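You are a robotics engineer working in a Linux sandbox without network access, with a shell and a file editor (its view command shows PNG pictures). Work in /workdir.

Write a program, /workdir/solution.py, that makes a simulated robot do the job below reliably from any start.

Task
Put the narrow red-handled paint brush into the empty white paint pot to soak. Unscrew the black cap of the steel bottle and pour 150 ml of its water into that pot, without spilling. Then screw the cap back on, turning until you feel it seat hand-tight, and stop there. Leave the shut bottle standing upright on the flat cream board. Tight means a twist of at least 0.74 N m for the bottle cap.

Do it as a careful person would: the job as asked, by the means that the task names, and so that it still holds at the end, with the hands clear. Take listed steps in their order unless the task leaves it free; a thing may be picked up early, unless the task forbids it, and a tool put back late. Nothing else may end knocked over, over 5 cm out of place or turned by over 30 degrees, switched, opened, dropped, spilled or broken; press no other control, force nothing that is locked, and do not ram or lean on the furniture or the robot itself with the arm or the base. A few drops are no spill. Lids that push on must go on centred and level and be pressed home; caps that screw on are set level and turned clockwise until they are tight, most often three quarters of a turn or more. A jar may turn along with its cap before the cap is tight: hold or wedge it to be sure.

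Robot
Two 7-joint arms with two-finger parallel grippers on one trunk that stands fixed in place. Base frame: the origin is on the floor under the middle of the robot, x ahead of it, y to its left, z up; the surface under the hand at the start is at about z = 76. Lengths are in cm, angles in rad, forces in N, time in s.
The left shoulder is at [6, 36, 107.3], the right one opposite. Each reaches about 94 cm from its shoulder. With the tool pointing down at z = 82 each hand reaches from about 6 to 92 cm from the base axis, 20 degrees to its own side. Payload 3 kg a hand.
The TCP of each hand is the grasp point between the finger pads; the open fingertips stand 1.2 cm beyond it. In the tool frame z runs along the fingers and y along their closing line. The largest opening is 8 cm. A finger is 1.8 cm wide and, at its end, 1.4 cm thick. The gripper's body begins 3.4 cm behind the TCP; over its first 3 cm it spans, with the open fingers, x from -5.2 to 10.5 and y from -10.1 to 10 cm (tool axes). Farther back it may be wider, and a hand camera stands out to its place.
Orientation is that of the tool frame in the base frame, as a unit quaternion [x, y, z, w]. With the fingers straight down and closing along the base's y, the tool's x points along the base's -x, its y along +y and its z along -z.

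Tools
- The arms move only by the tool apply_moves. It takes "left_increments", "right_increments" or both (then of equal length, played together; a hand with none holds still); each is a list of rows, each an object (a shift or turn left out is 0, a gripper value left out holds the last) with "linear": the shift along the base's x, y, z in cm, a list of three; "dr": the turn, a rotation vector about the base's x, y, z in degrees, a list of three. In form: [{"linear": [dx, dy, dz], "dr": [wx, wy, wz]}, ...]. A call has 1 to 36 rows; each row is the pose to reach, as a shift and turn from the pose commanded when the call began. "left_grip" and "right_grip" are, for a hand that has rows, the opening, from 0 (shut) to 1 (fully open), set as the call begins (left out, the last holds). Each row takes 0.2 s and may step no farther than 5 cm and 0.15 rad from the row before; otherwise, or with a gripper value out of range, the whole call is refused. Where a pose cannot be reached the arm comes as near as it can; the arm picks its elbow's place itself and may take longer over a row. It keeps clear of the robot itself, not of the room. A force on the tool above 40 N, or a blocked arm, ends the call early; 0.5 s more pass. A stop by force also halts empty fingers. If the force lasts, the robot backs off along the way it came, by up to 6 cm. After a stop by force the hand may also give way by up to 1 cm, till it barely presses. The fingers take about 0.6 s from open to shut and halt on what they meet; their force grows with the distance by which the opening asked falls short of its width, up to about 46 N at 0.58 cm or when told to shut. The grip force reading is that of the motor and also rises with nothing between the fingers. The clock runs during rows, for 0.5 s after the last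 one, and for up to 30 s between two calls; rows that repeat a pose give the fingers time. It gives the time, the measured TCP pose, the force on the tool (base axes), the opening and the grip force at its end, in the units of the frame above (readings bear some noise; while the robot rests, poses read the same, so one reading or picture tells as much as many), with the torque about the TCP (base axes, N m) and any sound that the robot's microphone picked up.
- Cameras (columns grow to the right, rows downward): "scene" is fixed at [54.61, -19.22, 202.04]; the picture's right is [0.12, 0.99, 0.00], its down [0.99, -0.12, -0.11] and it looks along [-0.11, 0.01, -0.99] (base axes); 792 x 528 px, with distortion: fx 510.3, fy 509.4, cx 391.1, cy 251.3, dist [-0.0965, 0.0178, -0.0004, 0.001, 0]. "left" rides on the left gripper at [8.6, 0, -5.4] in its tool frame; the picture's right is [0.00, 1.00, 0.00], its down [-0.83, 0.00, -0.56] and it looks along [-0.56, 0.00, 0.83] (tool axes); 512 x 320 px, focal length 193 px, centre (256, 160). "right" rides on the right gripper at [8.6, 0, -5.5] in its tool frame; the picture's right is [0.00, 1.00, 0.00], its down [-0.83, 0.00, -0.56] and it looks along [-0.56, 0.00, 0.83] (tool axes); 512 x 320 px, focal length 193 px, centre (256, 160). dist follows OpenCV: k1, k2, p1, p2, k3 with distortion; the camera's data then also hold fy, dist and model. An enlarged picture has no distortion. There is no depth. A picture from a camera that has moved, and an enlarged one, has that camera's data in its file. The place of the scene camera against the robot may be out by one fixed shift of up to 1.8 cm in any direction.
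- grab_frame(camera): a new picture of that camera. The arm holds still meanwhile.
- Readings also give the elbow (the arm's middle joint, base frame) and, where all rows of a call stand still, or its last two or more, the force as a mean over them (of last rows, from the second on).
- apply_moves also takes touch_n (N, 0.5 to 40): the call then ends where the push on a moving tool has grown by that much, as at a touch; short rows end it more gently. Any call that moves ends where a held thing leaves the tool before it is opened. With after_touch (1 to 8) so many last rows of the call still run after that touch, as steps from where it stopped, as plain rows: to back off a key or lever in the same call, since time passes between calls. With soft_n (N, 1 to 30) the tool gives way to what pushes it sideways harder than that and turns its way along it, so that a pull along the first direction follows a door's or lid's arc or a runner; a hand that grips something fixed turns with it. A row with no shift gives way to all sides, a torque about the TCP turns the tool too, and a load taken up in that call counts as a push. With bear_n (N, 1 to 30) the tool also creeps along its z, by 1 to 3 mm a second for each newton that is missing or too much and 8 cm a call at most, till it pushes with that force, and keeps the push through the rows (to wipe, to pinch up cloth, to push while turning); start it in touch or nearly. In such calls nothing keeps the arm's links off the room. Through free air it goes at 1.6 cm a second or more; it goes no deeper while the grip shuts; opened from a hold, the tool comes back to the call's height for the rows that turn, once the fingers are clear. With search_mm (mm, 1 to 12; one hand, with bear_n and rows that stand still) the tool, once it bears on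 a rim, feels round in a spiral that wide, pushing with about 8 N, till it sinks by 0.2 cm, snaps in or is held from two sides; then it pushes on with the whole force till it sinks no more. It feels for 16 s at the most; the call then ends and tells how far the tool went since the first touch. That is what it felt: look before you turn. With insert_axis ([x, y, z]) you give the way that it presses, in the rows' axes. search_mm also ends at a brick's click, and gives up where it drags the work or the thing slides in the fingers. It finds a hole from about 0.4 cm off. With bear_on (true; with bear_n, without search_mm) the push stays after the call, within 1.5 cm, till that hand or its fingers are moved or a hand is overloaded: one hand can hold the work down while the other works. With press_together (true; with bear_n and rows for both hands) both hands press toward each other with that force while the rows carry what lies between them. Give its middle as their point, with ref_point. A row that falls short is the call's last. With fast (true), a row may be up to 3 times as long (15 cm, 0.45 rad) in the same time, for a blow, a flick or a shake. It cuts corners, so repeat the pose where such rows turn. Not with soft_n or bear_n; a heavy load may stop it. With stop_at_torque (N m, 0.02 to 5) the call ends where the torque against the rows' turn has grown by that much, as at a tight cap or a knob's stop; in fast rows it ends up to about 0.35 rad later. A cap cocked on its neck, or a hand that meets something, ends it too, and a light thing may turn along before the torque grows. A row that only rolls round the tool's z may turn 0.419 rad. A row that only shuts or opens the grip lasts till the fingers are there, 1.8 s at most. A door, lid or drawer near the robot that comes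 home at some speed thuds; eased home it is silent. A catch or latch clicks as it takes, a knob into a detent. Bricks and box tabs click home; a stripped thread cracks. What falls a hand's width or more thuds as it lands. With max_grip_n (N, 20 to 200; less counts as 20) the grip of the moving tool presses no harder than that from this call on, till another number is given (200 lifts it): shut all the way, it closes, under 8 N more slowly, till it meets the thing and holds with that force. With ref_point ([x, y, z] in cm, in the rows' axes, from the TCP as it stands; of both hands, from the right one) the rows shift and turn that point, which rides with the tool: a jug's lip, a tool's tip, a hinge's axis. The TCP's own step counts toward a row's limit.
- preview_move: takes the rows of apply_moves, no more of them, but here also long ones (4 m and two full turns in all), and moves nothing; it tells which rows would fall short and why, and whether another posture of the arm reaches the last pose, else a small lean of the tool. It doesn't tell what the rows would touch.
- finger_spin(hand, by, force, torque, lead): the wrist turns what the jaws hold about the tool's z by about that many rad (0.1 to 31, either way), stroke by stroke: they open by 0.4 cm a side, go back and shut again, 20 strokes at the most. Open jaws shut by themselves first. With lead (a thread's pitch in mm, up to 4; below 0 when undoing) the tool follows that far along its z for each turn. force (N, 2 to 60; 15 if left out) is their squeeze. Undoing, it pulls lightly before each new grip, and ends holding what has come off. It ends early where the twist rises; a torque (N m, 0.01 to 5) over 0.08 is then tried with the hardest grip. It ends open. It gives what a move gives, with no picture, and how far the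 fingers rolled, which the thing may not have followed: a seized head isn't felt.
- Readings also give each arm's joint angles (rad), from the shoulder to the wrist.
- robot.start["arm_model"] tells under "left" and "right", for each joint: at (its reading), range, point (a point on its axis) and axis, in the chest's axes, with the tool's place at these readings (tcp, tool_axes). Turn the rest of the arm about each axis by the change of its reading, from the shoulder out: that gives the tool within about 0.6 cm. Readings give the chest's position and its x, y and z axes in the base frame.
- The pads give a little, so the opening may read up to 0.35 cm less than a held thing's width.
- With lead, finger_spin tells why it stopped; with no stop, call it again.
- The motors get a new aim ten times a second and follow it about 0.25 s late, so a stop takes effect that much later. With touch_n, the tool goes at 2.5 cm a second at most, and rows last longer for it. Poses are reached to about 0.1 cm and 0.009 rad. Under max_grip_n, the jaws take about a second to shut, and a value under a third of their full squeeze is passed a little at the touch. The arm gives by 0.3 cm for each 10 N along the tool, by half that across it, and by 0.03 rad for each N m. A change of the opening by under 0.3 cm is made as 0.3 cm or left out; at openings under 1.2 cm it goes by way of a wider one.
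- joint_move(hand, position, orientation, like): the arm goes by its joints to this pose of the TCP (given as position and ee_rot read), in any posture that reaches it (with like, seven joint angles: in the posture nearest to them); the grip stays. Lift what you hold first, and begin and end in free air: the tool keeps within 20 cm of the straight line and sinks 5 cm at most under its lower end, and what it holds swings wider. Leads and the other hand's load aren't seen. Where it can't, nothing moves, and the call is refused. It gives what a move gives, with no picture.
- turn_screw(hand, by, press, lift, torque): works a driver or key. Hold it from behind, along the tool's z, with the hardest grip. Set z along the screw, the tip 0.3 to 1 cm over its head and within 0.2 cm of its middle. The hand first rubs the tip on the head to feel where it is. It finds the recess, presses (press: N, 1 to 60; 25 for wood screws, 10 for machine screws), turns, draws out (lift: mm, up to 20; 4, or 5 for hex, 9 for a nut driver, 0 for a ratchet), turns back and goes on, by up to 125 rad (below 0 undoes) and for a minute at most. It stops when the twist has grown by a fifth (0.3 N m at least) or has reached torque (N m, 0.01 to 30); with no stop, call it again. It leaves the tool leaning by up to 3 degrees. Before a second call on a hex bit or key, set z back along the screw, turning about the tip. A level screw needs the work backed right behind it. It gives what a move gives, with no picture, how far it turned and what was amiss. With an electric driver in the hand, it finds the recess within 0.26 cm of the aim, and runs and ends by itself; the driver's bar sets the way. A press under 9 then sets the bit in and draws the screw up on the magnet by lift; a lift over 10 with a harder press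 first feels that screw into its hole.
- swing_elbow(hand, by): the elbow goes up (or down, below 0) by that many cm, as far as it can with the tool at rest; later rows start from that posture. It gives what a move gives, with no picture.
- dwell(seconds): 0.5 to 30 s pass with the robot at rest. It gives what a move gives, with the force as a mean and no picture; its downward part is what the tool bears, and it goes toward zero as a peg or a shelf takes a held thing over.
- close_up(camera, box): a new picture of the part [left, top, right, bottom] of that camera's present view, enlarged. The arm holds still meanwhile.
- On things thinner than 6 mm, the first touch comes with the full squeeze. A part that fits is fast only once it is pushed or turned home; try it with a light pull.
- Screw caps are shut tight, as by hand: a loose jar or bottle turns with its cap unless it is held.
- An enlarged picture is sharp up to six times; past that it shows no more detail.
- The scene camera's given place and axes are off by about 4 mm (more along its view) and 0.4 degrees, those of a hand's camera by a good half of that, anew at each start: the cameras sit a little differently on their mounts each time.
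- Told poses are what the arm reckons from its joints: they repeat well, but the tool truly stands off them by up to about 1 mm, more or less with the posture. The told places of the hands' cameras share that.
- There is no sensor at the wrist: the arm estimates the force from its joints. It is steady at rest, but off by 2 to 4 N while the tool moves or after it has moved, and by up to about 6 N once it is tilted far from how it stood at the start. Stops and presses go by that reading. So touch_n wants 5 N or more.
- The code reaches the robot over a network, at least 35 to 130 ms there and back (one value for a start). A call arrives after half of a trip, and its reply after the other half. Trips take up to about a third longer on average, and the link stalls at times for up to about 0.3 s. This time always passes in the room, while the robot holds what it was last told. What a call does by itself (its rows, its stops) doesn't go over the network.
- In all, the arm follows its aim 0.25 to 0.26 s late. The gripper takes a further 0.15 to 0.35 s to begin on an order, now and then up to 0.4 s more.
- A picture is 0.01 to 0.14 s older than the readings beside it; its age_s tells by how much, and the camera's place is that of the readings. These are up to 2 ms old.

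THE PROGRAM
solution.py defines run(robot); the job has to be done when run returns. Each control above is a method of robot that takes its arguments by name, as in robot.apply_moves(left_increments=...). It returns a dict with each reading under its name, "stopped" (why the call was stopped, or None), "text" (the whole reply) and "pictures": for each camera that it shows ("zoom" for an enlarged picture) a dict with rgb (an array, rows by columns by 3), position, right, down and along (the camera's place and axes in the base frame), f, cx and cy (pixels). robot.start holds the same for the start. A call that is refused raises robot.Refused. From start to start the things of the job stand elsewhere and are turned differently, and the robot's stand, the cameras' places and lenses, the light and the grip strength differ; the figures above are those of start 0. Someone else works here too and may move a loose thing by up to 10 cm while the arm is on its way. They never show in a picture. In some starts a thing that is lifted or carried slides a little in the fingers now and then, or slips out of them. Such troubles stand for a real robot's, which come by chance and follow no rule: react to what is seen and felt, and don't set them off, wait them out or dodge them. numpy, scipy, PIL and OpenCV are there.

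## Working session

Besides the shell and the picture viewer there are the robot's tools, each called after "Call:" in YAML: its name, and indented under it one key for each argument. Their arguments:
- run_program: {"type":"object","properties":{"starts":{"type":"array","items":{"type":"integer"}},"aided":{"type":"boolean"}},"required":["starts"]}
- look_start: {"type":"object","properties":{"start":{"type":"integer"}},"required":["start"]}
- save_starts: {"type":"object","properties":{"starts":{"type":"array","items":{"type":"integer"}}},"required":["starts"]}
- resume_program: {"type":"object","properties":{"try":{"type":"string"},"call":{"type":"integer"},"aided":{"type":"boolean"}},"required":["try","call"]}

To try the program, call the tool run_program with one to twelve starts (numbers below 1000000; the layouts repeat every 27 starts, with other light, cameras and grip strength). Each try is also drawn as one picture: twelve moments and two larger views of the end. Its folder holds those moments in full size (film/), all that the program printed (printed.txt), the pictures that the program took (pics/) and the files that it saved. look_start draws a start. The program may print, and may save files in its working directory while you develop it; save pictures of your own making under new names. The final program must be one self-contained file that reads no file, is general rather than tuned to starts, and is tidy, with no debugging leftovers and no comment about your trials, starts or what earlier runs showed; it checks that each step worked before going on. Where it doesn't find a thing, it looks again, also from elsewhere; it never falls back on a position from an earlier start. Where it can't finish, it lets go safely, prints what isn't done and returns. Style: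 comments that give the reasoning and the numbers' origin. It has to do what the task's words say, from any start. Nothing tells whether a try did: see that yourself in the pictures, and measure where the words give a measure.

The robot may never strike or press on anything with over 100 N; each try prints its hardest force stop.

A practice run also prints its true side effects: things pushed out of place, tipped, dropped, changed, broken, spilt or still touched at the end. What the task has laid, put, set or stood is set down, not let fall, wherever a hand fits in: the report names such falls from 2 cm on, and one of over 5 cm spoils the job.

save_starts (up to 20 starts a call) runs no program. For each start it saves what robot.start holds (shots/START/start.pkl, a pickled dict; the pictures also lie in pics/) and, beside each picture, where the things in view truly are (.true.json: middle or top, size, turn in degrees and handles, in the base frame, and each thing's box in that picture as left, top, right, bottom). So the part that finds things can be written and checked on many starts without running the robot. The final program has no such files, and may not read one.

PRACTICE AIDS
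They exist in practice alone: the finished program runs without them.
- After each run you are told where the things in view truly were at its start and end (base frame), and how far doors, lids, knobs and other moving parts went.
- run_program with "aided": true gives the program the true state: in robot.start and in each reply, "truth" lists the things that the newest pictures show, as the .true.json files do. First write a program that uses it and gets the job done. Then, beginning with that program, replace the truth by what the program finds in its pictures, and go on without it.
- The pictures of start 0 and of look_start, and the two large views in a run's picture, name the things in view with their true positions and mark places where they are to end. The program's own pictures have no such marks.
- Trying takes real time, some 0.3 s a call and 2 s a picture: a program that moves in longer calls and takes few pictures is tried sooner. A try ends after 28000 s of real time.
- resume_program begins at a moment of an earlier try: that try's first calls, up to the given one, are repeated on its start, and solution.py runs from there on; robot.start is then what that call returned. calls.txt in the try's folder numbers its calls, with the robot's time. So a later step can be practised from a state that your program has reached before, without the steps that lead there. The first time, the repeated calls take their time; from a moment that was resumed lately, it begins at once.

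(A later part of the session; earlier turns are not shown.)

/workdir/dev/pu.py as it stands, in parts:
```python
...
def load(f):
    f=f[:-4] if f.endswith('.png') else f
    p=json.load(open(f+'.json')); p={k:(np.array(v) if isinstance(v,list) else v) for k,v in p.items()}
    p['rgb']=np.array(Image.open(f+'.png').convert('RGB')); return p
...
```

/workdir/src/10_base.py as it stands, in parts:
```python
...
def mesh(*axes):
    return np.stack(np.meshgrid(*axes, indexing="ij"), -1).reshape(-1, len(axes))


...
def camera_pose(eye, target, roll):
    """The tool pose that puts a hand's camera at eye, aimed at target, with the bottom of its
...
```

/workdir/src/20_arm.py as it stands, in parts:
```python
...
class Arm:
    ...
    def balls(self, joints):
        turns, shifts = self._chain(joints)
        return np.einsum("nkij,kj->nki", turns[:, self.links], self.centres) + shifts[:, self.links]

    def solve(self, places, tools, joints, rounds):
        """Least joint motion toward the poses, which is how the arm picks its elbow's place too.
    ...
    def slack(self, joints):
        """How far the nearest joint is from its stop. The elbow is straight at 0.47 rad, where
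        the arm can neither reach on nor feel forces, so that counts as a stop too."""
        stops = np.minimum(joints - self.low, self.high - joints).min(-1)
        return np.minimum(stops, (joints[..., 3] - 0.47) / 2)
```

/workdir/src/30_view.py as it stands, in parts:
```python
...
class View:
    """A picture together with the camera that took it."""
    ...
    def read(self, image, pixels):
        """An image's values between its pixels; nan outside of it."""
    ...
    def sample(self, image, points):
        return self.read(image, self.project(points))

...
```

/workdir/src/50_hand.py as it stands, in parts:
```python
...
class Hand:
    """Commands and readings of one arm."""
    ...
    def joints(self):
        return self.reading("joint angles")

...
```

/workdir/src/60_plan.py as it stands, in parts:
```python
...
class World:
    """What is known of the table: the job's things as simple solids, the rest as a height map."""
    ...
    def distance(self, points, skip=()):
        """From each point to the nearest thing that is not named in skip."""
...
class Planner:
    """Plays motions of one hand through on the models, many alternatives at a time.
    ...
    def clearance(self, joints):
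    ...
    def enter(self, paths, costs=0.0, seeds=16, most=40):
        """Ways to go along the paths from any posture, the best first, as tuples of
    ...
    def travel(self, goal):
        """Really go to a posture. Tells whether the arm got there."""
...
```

```bash
cd /workdir; cat src/60_plan.py dev/build.sh dev/log.py dev/e6.py dev/sheet.py dev/pu.py
```

```text
# ---------------------------------------------------------------------------------- planning

CELL = 1.5
GRID = [np.arange(4, 128, CELL), np.arange(-96, 96, CELL), TABLE + np.arange(0, 60, CELL)]
CLUTTER = 13.5        # the tallest other things on the table are the paint tins, at 13.1


class World:
    """What is known of the table: the job's things as simple solids, the rest as a height map."""

    def __init__(self):
        self.pot = self.bottle = self.board = self.brush = None
        self.handle = None                 # tip and end of the brush once it stands in the pot
        self.set_heights(np.full((len(GRID[0]), len(GRID[1])), 27.0))

    def set_heights(self, heights):
        self.heights = heights
        solid = GRID[2] - TABLE <= heights[..., None]
        self.room = (ndimage.distance_transform_edt(~solid) * CELL).astype(np.float32)

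    def distance(self, points, skip=()):
        """From each point to the nearest thing that is not named in skip."""
        cells = (points - [axis[0] for axis in GRID]) / CELL
        room = ndimage.map_coordinates(self.room, np.moveaxis(cells, -1, 0), order=1, mode="nearest")
        room = np.minimum(room, cylinder_distance(points, np.array([-12.0, 0, 0]), 8, 250))  # mast
        if self.pot is not None and "pot" not in skip:
            room = np.minimum(room, cylinder_distance(points, self.pot, POT_RIM, TABLE + POT_HEIGHT))
        if self.handle is not None and "pot" not in skip:
            room = np.minimum(room, segment_distance(points, *self.handle) - 1.3)
        if self.bottle is not None and "bottle" not in skip:
            room = np.minimum(room, cylinder_distance(points, self.bottle, 3.5, self.bottle[2] + CAP_TOP))
        return room


class Planner:
    """Plays motions of one hand through on the models, many alternatives at a time.

    A path is a list of poses joined by straight legs. Each gets a penalty: infinite where it is
    out of reach or hits something, else growing as joint stops and obstacles come near."""

    def __init__(self, hand, world, skip=(), hull=None, other=None, margin=1.0):
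        self.hand, self.arm, self.world, self.skip, self.margin = hand, hand.arm, world, skip, margin
        self.hull = hand.hull() if hull is None else hull
        self.other = hand.other.bulk() if other is None else other

    def clearance(self, joints):
        arm = self.arm
        places, tools = arm.poses(joints)
        points = np.concatenate([places[:, None] + self.hull @ np.swapaxes(tools, 1, 2),
                                 arm.balls(joints)], 1)
        radii = np.append(np.zeros(len(self.hull)), arm.radii + 0.5)
        fore = np.append(np.ones(len(self.hull), bool), arm.links >= 5)
        room = self.world.distance(points, self.skip) - radii
        own = points[:, len(self.hull):][:, arm.links == 1]
        body = np.minimum(cylinder_distance(points[:, fore], arm.shoulder, 9, arm.shoulder[2]),
                          norm(points[:, fore, None] - own[:, None]).min(2) - 8) - radii[fore]
        room = np.minimum(room.min(1), body.min(1))
        centres, sizes = self.other
        if len(sizes):
            squares = ((points ** 2).sum(2)[..., None] + (centres ** 2).sum(1) - 2 * points @ centres.T)
            gaps = np.sqrt(np.maximum(squares, 0)) - sizes - radii[:, None]
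            # The robot's own guard wants more room between the arms' links than this job has
            # between the two grippers.
            gaps[:, len(self.hull):] -= 2.0
            room = np.minimum(room, gaps.min((1, 2)))
        return room

    def follow(self, starts, paths):
        """Joints at the end of each path, and its penalty, when begun from the joints given."""
        joints = np.array(np.broadcast_to(starts, (len(paths), 7)))
        places = np.array([[p for p, _ in path] for path in paths])
        tools = np.array([[r for _, r in path] for path in paths])
        slack, room = np.full(len(paths), 9.0), np.full(len(paths), 99.0)
        place, tool = self.arm.poses(joints)
        for leg in range(places.shape[1]):
            live = np.flatnonzero((slack > 0.05) & (room > self.margin))
            if not len(live):
                break
            shift, spin = places[:, leg] - place, np.zeros((len(paths), 3))
            spin[live] = turn_between(tool[live], tools[live, leg])
            count = int(np.ceil(max(norm(shift[live]).max() / 4, norm(spin).max() / 0.22, 1e-6)))
            for t in np.arange(1, count + 1) / count:
                turned = Rotation.from_rotvec(t * spin[live]).as_matrix() @ tool[live]
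                joints[live], error = self.arm.solve((place + t * shift)[live], turned, joints[live], 3)
                near = np.where(error < 0.01, self.arm.slack(joints[live]), 0)
                slack[live] = np.minimum(slack[live], near)
                room[live] = np.minimum(room[live], self.clearance(joints[live]))
                live = live[(slack[live] > 0.05) & (room[live] > self.margin)]
                if not len(live):
                    break
            place, tool = places[:, leg], tools[:, leg]
        penalty = 4 * np.maximum(0.35 - slack, 0) + 0.4 * np.maximum(self.margin + 2.5 - room, 0)
        return joints, np.where((slack > 0.05) & (room > self.margin), penalty, np.inf)

    def enter(self, paths, costs=0.0, seeds=16, most=40):
        """Ways to go along the paths from any posture, the best first, as tuples of
        (cost, index of the path, joints at its start, joints at its end)."""
        arm, random = self.arm, np.random.default_rng(0)
        index = np.repeat(np.arange(len(paths)), seeds)
        places = np.array([path[0][0] for path in paths])[index]
        tools = np.array([path[0][1] for path in paths])[index]
        # Guesses with the elbow up and the arm turned toward the place, and the present posture.
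        joints = random.uniform([-0.5, -0.3, -0.7, 1.4, -2.2, 0.4, -3.2],
                                [0.5, 0.8, 0.7, 2.5, 2.2, 1.9, 1.7], (len(index), 7))
        joints[:, 0] -= arm.side * bearing(places - arm.shoulder) + 0.8 * joints[:, 2]
        joints[::seeds] = self.hand.joints
        near = norm(places - arm.shoulder) < 96
        if not near.any():
            return []
        joints, error = arm.solve(places[near], tools[near], joints[near], 18)
        good = (error < 0.01) & (arm.slack(joints) > 0.05)
        index, joints = index[near][good], joints[good]
        _, distinct = np.unique(np.column_stack([index, np.round(joints / 0.5)]), axis=0,
                                return_index=True)
        index, joints = index[distinct], joints[distinct]
        if not len(index):
            return []
        ends, penalty = self.follow(joints, [paths[i] for i in index])
        # Twisted upper arms sweep wide, and long ways through joint space take time.
        penalty += (np.broadcast_to(costs, len(paths))[index] + 0.25 * joints[:, 2] ** 2
                    + 0.06 * norm(joints - self.hand.joints))
        order = [k for k in np.argsort(penalty)[:most] if np.isfinite(penalty[k])]
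        return [(penalty[k], index[k], joints[k], ends[k]) for k in order]

    def route(self, goal, attempt):
        """Postures that lead to the goal on free straight legs through joint space, or None."""
        start, random = self.hand.joints, np.random.default_rng(attempt)
        ends = self.clearance(np.array([start, goal]))
        t = np.linspace(0, 1, 17)[1:-1]
        # Near its ends a way need not be freer than the ends themselves are.
        need = np.minimum(4.0, np.minimum(ends[0] - 0.3 + 8 * t, ends[1] - 0.3 + 8 * (1 - t)))

        def free(corners):
            lengths = np.cumsum([0, *norm(np.diff(corners, axis=0))])
            dense = np.linspace(0, 1, int(lengths[-1] / 0.1) + 3)[1:-1]
            way = np.array([np.interp(dense * lengths[-1], lengths, c) for c in corners.T]).T
            return (self.clearance(way) > np.interp(dense, t, need)).all()

        if not attempt and free(np.array([start, goal])):
            return [goal]
        lift = np.array([0, -0.45, 0, -0.2, 0, 0.5, 0])          # raises the hand
        for spread in np.linspace(0.1, 1.0, 250):
            vias = start + np.outer([0.15, 0.85], goal - start) + random.uniform(0, 2 * spread) * lift
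            vias += spread * (random.normal(0, 0.5, 7) + random.normal(0, 0.2, (2, 7)))
            vias = np.clip(vias, self.arm.low + 0.1, self.arm.high - 0.1)
            if free(np.vstack([start, vias, goal])):
                return [*vias, goal]
        return None

    def travel(self, goal):
        """Really go to a posture. Tells whether the arm got there."""
        for attempt in range(4):
            route = self.route(goal, attempt)
            if route is not None and all(self.hand.swing_to(posture) for posture in route):
                return True
        return False


#!/bin/bash
cd /workdir; cat src/*.py "$@" > solution.py; python3 -c "import ast;ast.parse(open('solution.py').read())"; wc -l solution.py
# ---- dev logging
_call=Hand.call
_N=[0]
def _logged(self,control,**a):
    try: r=_call(self,control,**a)
    except self.robot.Refused as e:
        print('REFUSED',control,self.name,e); raise
    _N[0]+=1; h=self.name
    if control not in('grab_frame','close_up'):
        extra=[l for l in r['text'].split('\n') if not l.startswith(('left_','right_','chest','time','left joints','right joints','stops so far'))]
        print(f"#{_N[0]} {control[:5]} t{r.get('time')} {h[0]}",r.get(h+'_position'),'F',r.get(h+'_ft_force'),'M',r.get(h+'_moment'),'w',r.get(h+'_grip_width'),'q',np.round(r.get(h+'_joint angles'),2).tolist(),*(extra and ['!!']+extra))
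    return r
Hand.call=_logged
def truth(readings): return {t['name']:t for t in readings.get('truth',[])}
import pickle
def run(robot):
    rd=dict(robot.start); L,R=Hand(robot,'left',rd),Hand(robot,'right',rd); L.other,R.other=R,L; W=World()
    out={'start':{k:v for k,v in robot.start.items() if k!='pictures'},'pics':[]}; T=truth(rd)
    for h in (L,R):
        s=h.arm.side
        paths=[[camera_pose(np.array([36,36*s,130.]),np.array([53,12*s,76.]),-s*0.6)]]
        P=Planner(h,W); ways=P.enter(paths); print(ways[0]); print(P.travel(ways[0][2]))
    for c in('left','right','scene'):
        r=robot.grab_frame(camera=c); T.update(truth(r)); out['pics'].append((c,r['pictures'][c]))
    out['rd']={k:v for k,v in rd.items() if k!='pictures'}; out['T']=T
    pickle.dump(out,open('survey.pkl','wb'))
import sys,glob
from PIL import Image, ImageDraw
def sheet(files,out='dev/v.png',cols=3,w=512,gamma=0.75):
    ims=[Image.open(f).convert('RGB') for f in files]
    ims=[i.resize((w,int(i.height*w/i.width)),Image.LANCZOS).point(lambda v:int(255*(v/255)**gamma)) for i in ims]
    h=max(i.height for i in ims); rows=(len(ims)+cols-1)//cols
    W=Image.new('RGB',(w*cols,h*rows))
    for k,(i,f) in enumerate(zip(ims,files)):
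        ImageDraw.Draw(i).text((3,3),f.split('/')[-1] if 'runs' not in f else f.split('/')[1]+' '+f.split('/')[-1],fill=(255,255,0)); W.paste(i,((k%cols)*w,(k//cols)*h))
    W.save(out)
if __name__=='__main__':
    cols,w=int(sys.argv[1]),int(sys.argv[2]); sheet(sys.argv[3:],cols=cols,w=w)
import json, numpy as np, cv2
from PIL import Image
def load(f):
    f=f[:-4] if f.endswith('.png') else f
    p=json.load(open(f+'.json')); p={k:(np.array(v) if isinstance(v,list) else v) for k,v in p.items()}
    p['rgb']=np.array(Image.open(f+'.png').convert('RGB')); return p
def proj(p,P):
    d=np.asarray(P,float)-p['position']; z=d@p['along']; x=d@p['right']/z; y=d@p['down']/z
    if 'dist' in p:
        k1,k2,p1,p2,k3=p['dist']; r2=x*x+y*y; g=1+r2*(k1+r2*(k2+r2*k3))
        x,y=x*g+2*p1*x*y+p2*(r2+2*x*x), y*g+p1*(r2+2*y*y)+2*p2*x*y
    return np.stack([p['cx']+p['f']*x,p['cy']+p.get('fy',p['f'])*y],-1)
def ortho(p,o,ex,ey,xr,yr,res=0.03):
    X,Y=np.meshgrid(np.arange(*xr,res),np.arange(*yr,res))
    uv=proj(p,np.array(o)+X[...,None]*np.array(ex)+Y[...,None]*np.array(ey))-0.5
    im=cv2.remap(p['rgb'],uv[...,0].astype('f4'),uv[...,1].astype('f4'),cv2.INTER_LINEAR)
    im=(255*(im/255)**.7).astype('u1')
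    for x in range(int(np.ceil(xr[0])),int(xr[1])+1):
        c=int((x-xr[0])/res); im[::4,min(c,im.shape[1]-1)]=(0,255,0); cv2.putText(im,str(x),(c+1,10),0,.35,(255,255,0))
    for y in range(int(np.ceil(yr[0])),int(yr[1])+1):
        c=int((y-yr[0])/res); im[min(c,im.shape[0]-1),::4]=(0,255,0); cv2.putText(im,str(y),(0,c-1),0,.35,(255,255,0))
    return im
```

View /workdir/start0/pics/000_scene.png

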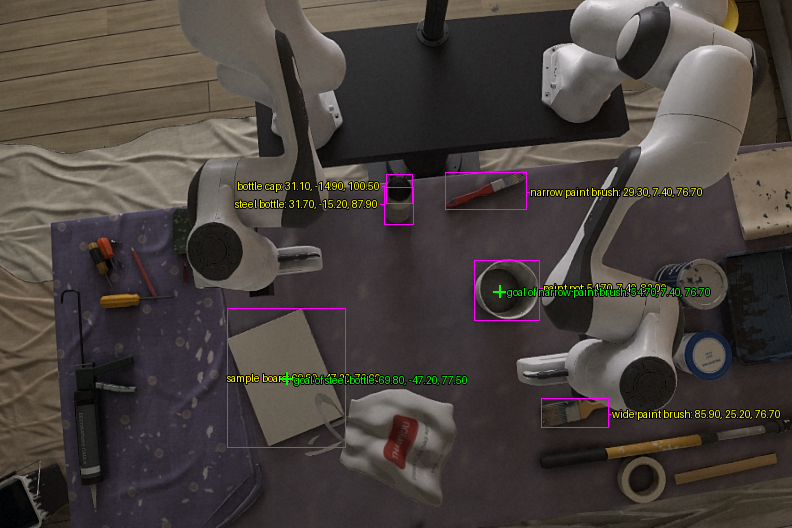

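```bash
cd /workdir; cat > dev/off.py <<'E'
import pickle,sys,time,glob,numpy as np
src=''.join(open(f).read() for f in sorted(glob.glob('/workdir/src/*.py')))
exec(compile(src,'solution_src','exec'))
class FakeRobot:
    Refused=RuntimeError
    def __init__(s,n): s.start=pickle.load(open(f'/workdir/shots/{n}/start.pkl','rb'))
def hands(n):
    r=FakeRobot(n); rd=dict(r.start); L,R=Hand(r,'left',rd),Hand(r,'right',rd); L.other,R.other=R,L
    return r,L,R
E
cat > /tmp/a.py <<'E'
exec(open('/workdir/dev/off.py').read())
r,L,R=hands(0); W=World()
print(r.start['arm_model']['left'])
for h in (L,R):
    s=h.arm.side
    pose=camera_pose(np.array([36,36*s,130.]),np.array([53,12*s,76.]),-s*0.6)
    print(pose)
    P=Planner(h,W)
    print('clear now',P.clearance(h.joints[None]))
    j,e=h.arm.solve(pose[0][None],pose[1][None],h.joints[None],30); print(j,e,h.arm.slack(j),P.clearance(j))
    b=h.arm.balls(j)[0]; print(np.round(b,1)); print(np.round(W.distance(b)-h.arm.radii,1))
E
python3 /tmp/a.py
```

```text
{'at': [0.34715, 0.38048, 0.06597, 1.3631, -0.02478, 1.39818, 0.41329], 'range': [[-2.86234, 2.86234], [-1.72788, 1.72788], [-2.86234, 2.86234], [0.10472, 3.03687], [-2.86234, 2.86234], [-0.57596, 3.12414], [-3.64774, 2.07694]], 'point': [[6.0, 36.0, 0.0], [6.0, 36.0, 0.0], [17.04, 32.01, 29.34], [24.04, 28.9, 26.28], [60.07, 13.34, 27.83], [60.07, 13.34, 27.83], [68.14, 9.81, 17.14]], 'axis': [[0.0, 0.0, -1.0], [0.3402, 0.9404, 0.0], [-0.3492, 0.1263, -0.9285], [0.3971, 0.9175, -0.0245], [-0.9025, 0.3952, 0.1712], [0.4011, 0.916, -0.0001], [-0.0005, 0.0003, 1.0]], 'slides': [False, False, False, False, False, False, False], 'tcp': [68.14, 9.81, 7.14], 'tool_axes': [[-1.0, -0.0005, -0.0005], [-0.0005, 1.0, -0.0003], [0.0005, -0.0003, -1.0]]}
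(array([ 41.927647  ,  30.83878012, 123.57000697]), array([[-0.83617106,  0.49606169, -0.23396743],
       [ 0.52997074,  0.84062005, -0.11175399],
       [ 0.14124084, -0.21744134, -0.96580034]]))
clear now [-3.19999981]
[[ 0.14332795 -0.45638738 -0.0603056   2.07898413  0.10839064  1.74347111
  -0.4500617 ]] [8.52860661e-16] [0.80449206] [-3.19999981]
[[ 6.000e+00  3.600e+01  1.073e+02]
 [ 1.200e+00  3.670e+01  1.172e+02]
 [-3.600e+00  3.740e+01  1.272e+02]
 [-8.000e-01  3.250e+01  1.394e+02]
 [ 1.000e-01  4.240e+01  1.392e+02]
 [ 1.640e+01  3.610e+01  1.467e+02]
 [ 9.400e+00  3.680e+01  1.470e+02]
 [ 2.400e+00  3.740e+01  1.474e+02]
 [ 3.760e+01  2.670e+01  1.465e+02]
 [ 3.170e+01  2.730e+01  1.468e+02]
 [ 2.570e+01  2.780e+01  1.471e+02]
 [ 1.970e+01  2.830e+01  1.475e+02]
 [ 3.820e+01  3.410e+01  1.455e+02]
 [ 4.500e+01  3.230e+01  1.361e+02]
 [ 4.590e+01  3.270e+01  1.400e+02]
 [ 4.680e+01  3.320e+01  1.439e+02]
 [ 4.780e+01  3.360e+01  1.477e+02]
 [ 3.940e+01  3.100e+01  1.376e+02]
 [ 4.350e+01  3.800e+01  1.358e+02]]
[-2.7  7.2 17.2 19.5 24.7 25.5 25.5 25.5 26.5 26.5 26.5 26.5 26.  26.7
 26.7 26.7 26.7 28.2 28.2]
(array([ 41.927647  , -30.83878012, 123.57000697]), array([[-0.83617106, -0.49606169, -0.23396743],
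       [-0.52997074,  0.84062005,  0.11175399],
       [ 0.14124084,  0.21744134, -0.96580034]]))
clear now [-3.19999981]
[[ 0.10575855 -0.45501356 -0.03121573  2.07805885  0.11836351  1.74519714
  -0.46281268]] [7.10429182e-16] [0.80402943] [-3.19999981]
[[  6.  -36.  107.3]
 [  1.1 -36.5 117.2]
 [ -3.7 -37.  127.2]
 [ -0.  -41.9 139.2]
 [ -0.8 -32.  139.4]
 [ 16.3 -35.7 146.7]
 [  9.4 -36.3 147.1]
 [  2.4 -36.8 147.4]
 [ 37.7 -26.6 146.5]
 [ 31.7 -27.1 146.8]
 [ 25.8 -27.5 147.2]
 [ 19.8 -28.  147.5]
 [ 38.2 -34.  145.5]
 [ 45.  -32.3 136.1]
 [ 45.9 -32.7 140. ]
 [ 46.8 -33.2 143.9]
 [ 47.8 -33.6 147.7]
 [ 43.5 -38.  135.8]
 [ 39.4 -31.  137.6]]
[-2.7  7.2 17.2 24.7 19.1 25.5 25.5 25.5 26.5 26.5 26.5 26.5 26.  26.7
 26.7 26.7 26.7 28.2 28.2]
```

```bash
cd /workdir; python3 - <<'E'
s=open('src/60_plan.py').read()
s=s.replace("""        room = self.world.distance(points, self.skip) - radii
""","""        free = np.append(np.ones(len(self.hull), bool), arm.links > 1)
        room = self.world.distance(points[:, free], self.skip) - radii[free]
""")
open('src/60_plan.py','w').write(s)
E
cat > dev/e6.py <<'E'
import pickle
def run(robot):
    rd=dict(robot.start); L,R=Hand(robot,'left',rd),Hand(robot,'right',rd); L.other,R.other=R,L; W=World()
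    out={'start':{k:v for k,v in robot.start.items() if k!='pictures'},'pics':[]}; T=truth(rd)
    for h in (L,R):
        s=h.arm.side
        paths=[[camera_pose(np.array([36,36*s,130.]),np.array([53,12*s,76.]),-s*0.6)]]
        P=Planner(h,W); ways=P.enter(paths); ok=P.travel(ways[0][2])
        if not ok: print('travel failed')
    for c in('left','right','scene'):
        r=robot.grab_frame(camera=c); T.update(truth(r)); out['pics'].append((c,r['pictures'][c]))
    out['rd']={k:v for k,v in rd.items() if k!='pictures'}; out['T']=T
    pickle.dump(out,open('survey.pkl','wb'))
E
cat > dev/quiet.py <<'E'
def truth(readings): return {t['name']:t for t in readings.get('truth',[])}
E
dev/build.sh dev/log.py dev/e6.py
```

```text
615 solution.py
```

Call:
run_program:
  starts: [0,4]
  aided: true

```text
start 0: the program ran to its end; ended at 4 s after 5 calls; force stops 0; side effects: none; picture: runs/011_start0/film.png
truly, at the start (base frame, cm): narrow paint brush middle [29.3, 7.4, 76.7], turned 105.0 degrees; paint pot middle [54.7, 7.4, 82.0], turned 52.0 degrees; steel bottle middle [31.7, -15.2, 87.9], turned 153.0 degrees; sample board middle [69.8, -47.2, 76.6], turned 106.0 degrees; bottle cap middle [31.1, -14.9, 100.5], turned 153.0 degrees; wide paint brush middle [85.9, 25.2, 76.7], turned -86.0 degrees
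truly, at the end (base frame, cm): narrow paint brush middle [29.3, 7.4, 76.7], turned 105.0 degrees; paint pot middle [54.7, 7.4, 82.0], turned 52.0 degrees; steel bottle middle [31.7, -15.2, 87.9], turned 153.0 degrees; sample board middle [69.8, -47.2, 76.6], turned 106.0 degrees; bottle cap middle [31.1, -14.9, 100.5], turned 153.0 degrees; tin lid middle [59.0, 53.0, 88.8], turned -75.0 degrees
#1 joint t2.4 l [41.9, 30.79, 123.55] F [0.7, -1.1, -0.8] M [0.1, 0.25, 0.01] w 8.0 q [0.15, -0.46, -0.06, 2.08, 0.11, 1.74, -0.45]
#2 joint t3.9 r [41.96, -30.8, 123.55] F [0.5, -0.4, 0.2] M [0.02, 0.15, -0.09] w 8.0 q [0.1, -0.46, -0.03, 2.08, 0.12, 1.74, -0.46]

start 4: the program ran to its end; ended at 3 s after 5 calls; force stops 0; side effects: none; picture: runs/011_start4/film.png
truly, at the start (base frame, cm): narrow paint brush middle [82.2, -1.6, 76.7], turned 161.0 degrees; paint pot middle [87.4, -25.3, 82.0], turned 18.0 degrees; steel bottle middle [69.2, -30.5, 87.9], turned 38.0 degrees; sample board middle [79.2, -62.8, 76.6], turned -35.0 degrees; bottle cap middle [69.7, -30.1, 100.5], turned 38.0 degrees
truly, at the end (base frame, cm): narrow paint brush middle [82.2, -1.6, 76.7], turned 161.0 degrees; paint pot middle [87.4, -25.3, 82.0], turned 18.0 degrees; steel bottle middle [69.2, -30.5, 87.9], turned 38.0 degrees; sample board middle [79.2, -62.8, 76.6], turned -35.0 degrees; bottle cap middle [69.7, -30.1, 100.5], turned 38.0 degrees
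#1 joint t1.6 l [41.96, 30.87, 123.62] F [-1.0, 1.0, 0.7] M [-0.08, 0.0, -0.11] w 7.99 q [-0.08, -0.46, 0.11, 2.08, 0.16, 1.75, -0.52]
#2 joint t2.8 r [42.02, -30.82, 123.53] F [-1.4, -0.7, 0.7] M [-0.01, -0.16, -0.13] w 7.99 q [-0.06, -0.45, 0.09, 2.07, 0.16, 1.76, -0.51]
```

```bash
cd /workdir; ls runs/011_start4 runs/011_start4/pics; python3 dev/sheet.py 3 640 runs/011_start0/pics/*.png runs/011_start4/pics/*.png; dev/build.sh dev/quiet.py dev/e6.py
```

```text
runs/011_start4:
calls.txt
film
film.png
pics
printed.txt
solution.py
survey.pkl

runs/011_start4/pics:
000_left.json
000_left.png
000_right.json
000_right.png
000_scene.json
000_scene.png
003_left.json
003_left.png
004_right.json
004_right.png
005_scene.json
005_scene.png
602 solution.py
```

View /workdir/dev/v.png

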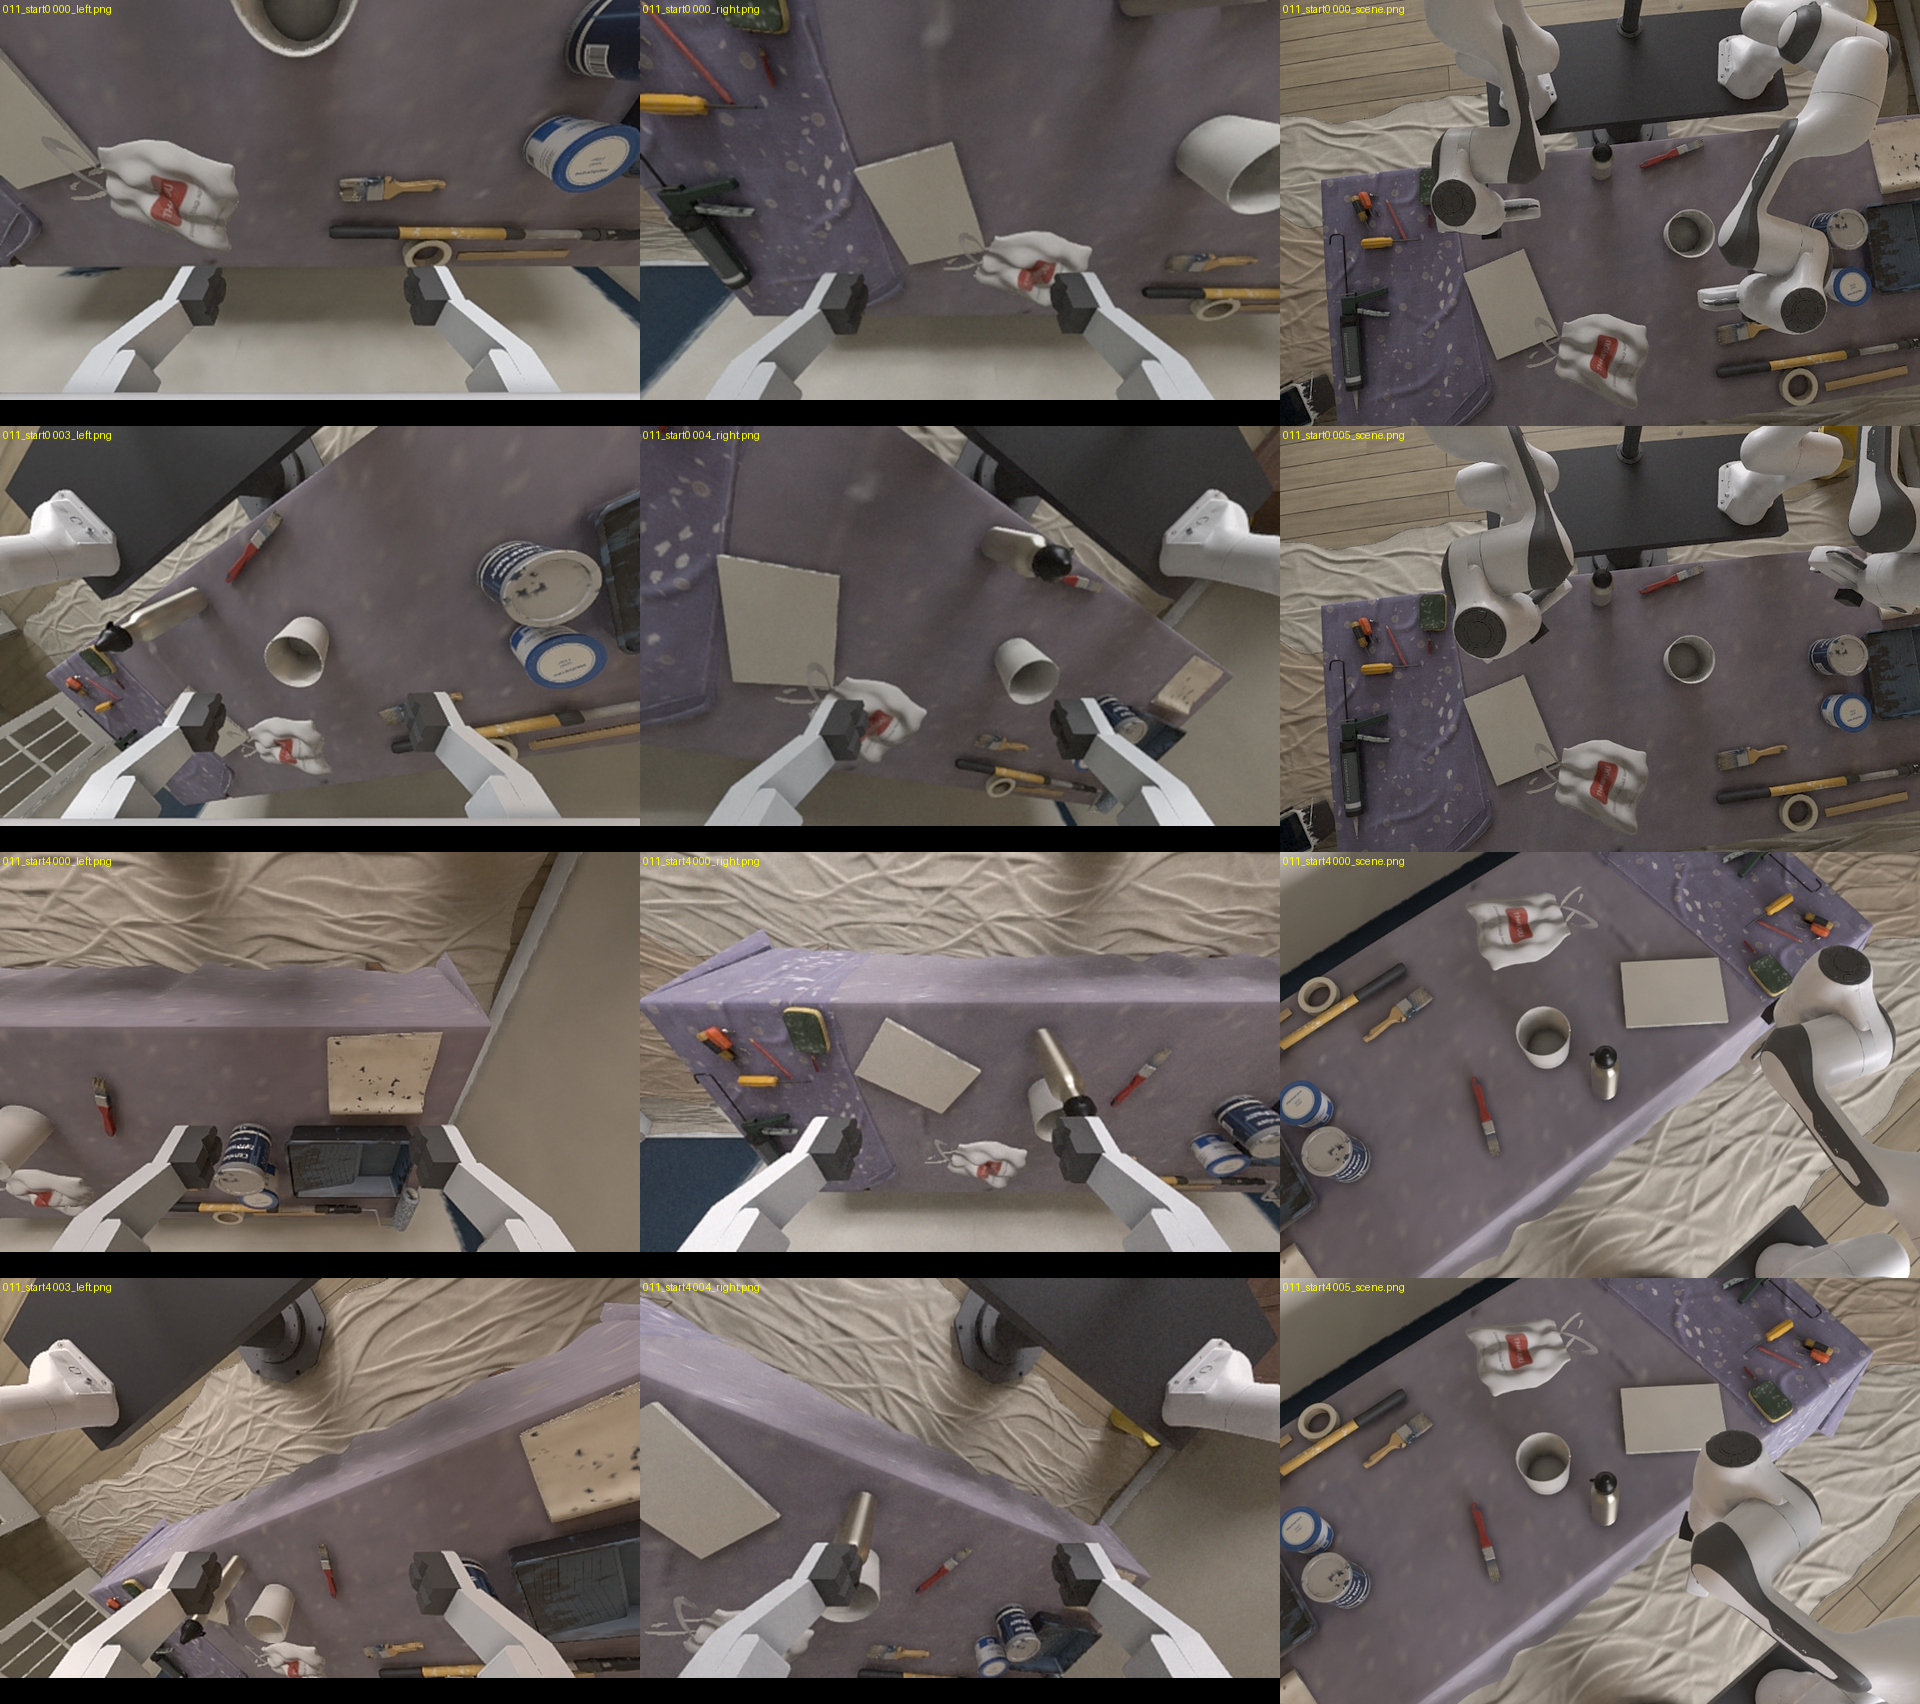

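```bash
cd /workdir
cat > /tmp/a.py <<'E'
exec(open('/workdir/dev/off.py').read())
import json
def tr(n):
    T={}
    for c in('left','right','scene'):
        j=json.load(open(f'/workdir/shots/{n}/pics/000_{c}.true.json'))
        for t in (j if isinstance(j,list) else j.get('things',[])): T[t['name']]=t
    return T
print(json.load(open('/workdir/shots/0/pics/000_scene.true.json')))
np.set_printoptions(precision=2,suppress=True,linewidth=200)
for n in range(0,40,2):
    r=FakeRobot(n); T=tr(n); row=[]
    for c in('scene','left','right'):
        v=View(r.start['pictures'][c]); Lg=np.log(cv2.GaussianBlur(v.rgb,(0,0),1)+4)
        F=np.dstack([Lg.mean(2),Lg[...,1]-(Lg[...,0]+Lg[...,2])/2,Lg[...,0]-Lg[...,2]])
        pts=mesh(np.arange(62,92,1.),np.arange(-40,40,1.),[76.])
        s=v.sample(F,pts); s=s[np.isfinite(s[:,0])]
        if len(s)<100: row.append('-'); continue
        s=s[s[:,1]<np.percentile(s[:,1],50)]
        row.append(str(np.median(s,0))+str(len(s)))
    print(n,*row)
E
python3 /tmp/a.py
```

```text
{'time_s': 0.0, 'things': [{'name': 'narrow paint brush', 'centre': [29.3, 7.4, 76.7], 'size': [21.7, 2.6, 1.5], 'yaw': 105.0, 'tilt': 0, 'foot_top_z': [76.0, 77.5], 'box': [445, 172, 526, 209]}, {'name': 'paint pot', 'centre': [54.7, 7.4, 82.0], 'size': [13.6, 13.3, 12.0], 'yaw': 52.0, 'tilt': 0, 'foot_top_z': [76.0, 88.0], 'box': [474, 260, 539, 320]}, {'name': 'steel bottle', 'centre': [31.7, -15.2, 87.9], 'size': [6.6, 6.6, 23.8], 'yaw': 153.0, 'tilt': 0, 'foot_top_z': [76.0, 99.8], 'box': [384, 187, 413, 224]}, {'name': 'sample board', 'centre': [69.8, -47.2, 76.6], 'size': [20.0, 28.0, 1.2], 'yaw': 106.0, 'tilt': 0, 'foot_top_z': [76.0, 77.2], 'box': [227, 308, 345, 447]}, {'name': 'bottle cap', 'centre': [31.1, -14.9, 100.5], 'size': [6.4, 5.1, 4.6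], 'yaw': 153.0, 'tilt': 0, 'foot_top_z': [98.2, 102.8], 'box': [386, 174, 412, 203]}, {'name': 'wide paint brush', 'centre': [85.9, 25.2, 76.7], 'size': [21.7, 5.1, 1.5], 'yaw': -86.0, 'tilt': 0, 'foot_top_z': [76.0, 77.5], 'box': [541, 398, 608, 427]}]}
0 [ 4.   -0.08  0.11]1200 [ 4.13 -0.07  0.1 ]1199 [ 4.06 -0.07  0.09]1132
2 [ 4.04 -0.08  0.08]1200 [ 4.2  -0.08  0.13]1200 [ 4.03 -0.08  0.08]1200
4 [ 4.3  -0.1   0.07]1198 [ 4.21 -0.09  0.19]967 [ 4.3 -0.1  0.1]1124
6 [ 3.92 -0.08  0.05]1200 [ 4.18 -0.07  0.04]1200 [ 4.25 -0.05  0.  ]1199
8 [ 4.24 -0.08 -0.01]1200 [ 4.24 -0.09  0.05]1163 [ 4.05 -0.08  0.01]1200
10 [ 4.18 -0.06  0.08]1200 [ 4.17 -0.06  0.03]1154 [ 4.   -0.05  0.15]1200
12 [ 4.24 -0.06  0.03]1016 [ 4.43 -0.08  0.07]1200 [ 4.02 -0.07  0.09]1200
14 [ 4.22 -0.06 -0.02]938 [ 4.16 -0.08  0.09]1200 [ 4.15 -0.06  0.14]1200
16 [ 4.   -0.05 -0.04]1171 [ 4.05 -0.07  0.13]1199 [ 3.86 -0.07  0.14]1199
18 [ 4.14 -0.08  0.1 ]1200 [ 4.21 -0.09  0.09]1200 [ 4.11 -0.07  0.07]1200
20 [ 4.21 -0.07 -0.01]1195 [ 4.27 -0.07  0.06]1186 [ 4.23 -0.07  0.02]1200
22 [ 4.15 -0.07  0.03]1192 [ 4.17 -0.08  0.13]1200 [ 4.2  -0.06 -0.  ]1193
24 [ 3.93 -0.08  0.09]1114 [ 4.32 -0.07  0.05]1198 [ 4.16 -0.08  0.06]1200
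26 [ 4.08 -0.06  0.1 ]1200 [ 4.33 -0.04 -0.04]1165 [ 4.12 -0.06 -0.01]1200
28 [ 4.1  -0.06  0.07]1200 [ 4.3  -0.06  0.08]1193 [ 4.02 -0.07  0.11]1179
30 [ 4.19 -0.06  0.09]1132 [ 4.29 -0.05  0.04]1200 [ 4.08 -0.06  0.06]1156
32 [ 4.07 -0.06  0.14]1200 [ 4.   -0.07  0.15]1200 [ 4.03 -0.05  0.07]1195
34 [ 4.34 -0.05 -0.  ]1165 [ 4.34 -0.05  0.02]1200 [ 4.12 -0.06  0.  ]1200
36 [ 4.13 -0.05 -0.08]1200 [ 4.09 -0.06  0.01]1200 [ 4.37 -0.07  0.01]1198
38 [ 4.04 -0.07  0.1 ]1200 [ 4.18 -0.07  0.11]1200 [ 4.08 -0.06  0.06]1187
```

```bash
cd /workdir; cat > /tmp/a.py <<'E'
exec(open('/workdir/dev/off.py').read())
from PIL import Image
rows=[]
for n,c in((0,'scene'),(26,'left'),(16,'scene'),(32,'right')):
    r=FakeRobot(n)
    v=View(r.start['pictures'][c]); Lg=np.log(cv2.GaussianBlur(v.rgb,(0,0),0.8)+4)
    F=np.dstack([Lg.mean(2),Lg[...,1]-(Lg[...,0]+Lg[...,2])/2,Lg[...,0]-Lg[...,2]])
    pts=mesh(np.arange(62,92,1.),np.arange(-40,40,1.),[76.])
    s=v.sample(F,pts); s=s[np.isfinite(s[:,0])]
    s=s[s[:,1]<np.percentile(s[:,1],50)]
    F-=np.median(s,0)
    ims=[(255*(v.rgb/255)**.7).astype('u1')]
    for k,sc in enumerate((1.0,0.15,0.4)):
        ims.append(cv2.applyColorMap(np.clip(128+F[...,k]/sc*128,0,255).astype('u1'),cv2.COLORMAP_TURBO)[...,::-1])
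    rows.append(np.hstack([cv2.resize(i,(500,330),interpolation=cv2.INTER_AREA) for i in ims]))
Image.fromarray(np.vstack(rows)).save('dev/v.png')
E
python3 /tmp/a.py
```

```text
(no output)
```

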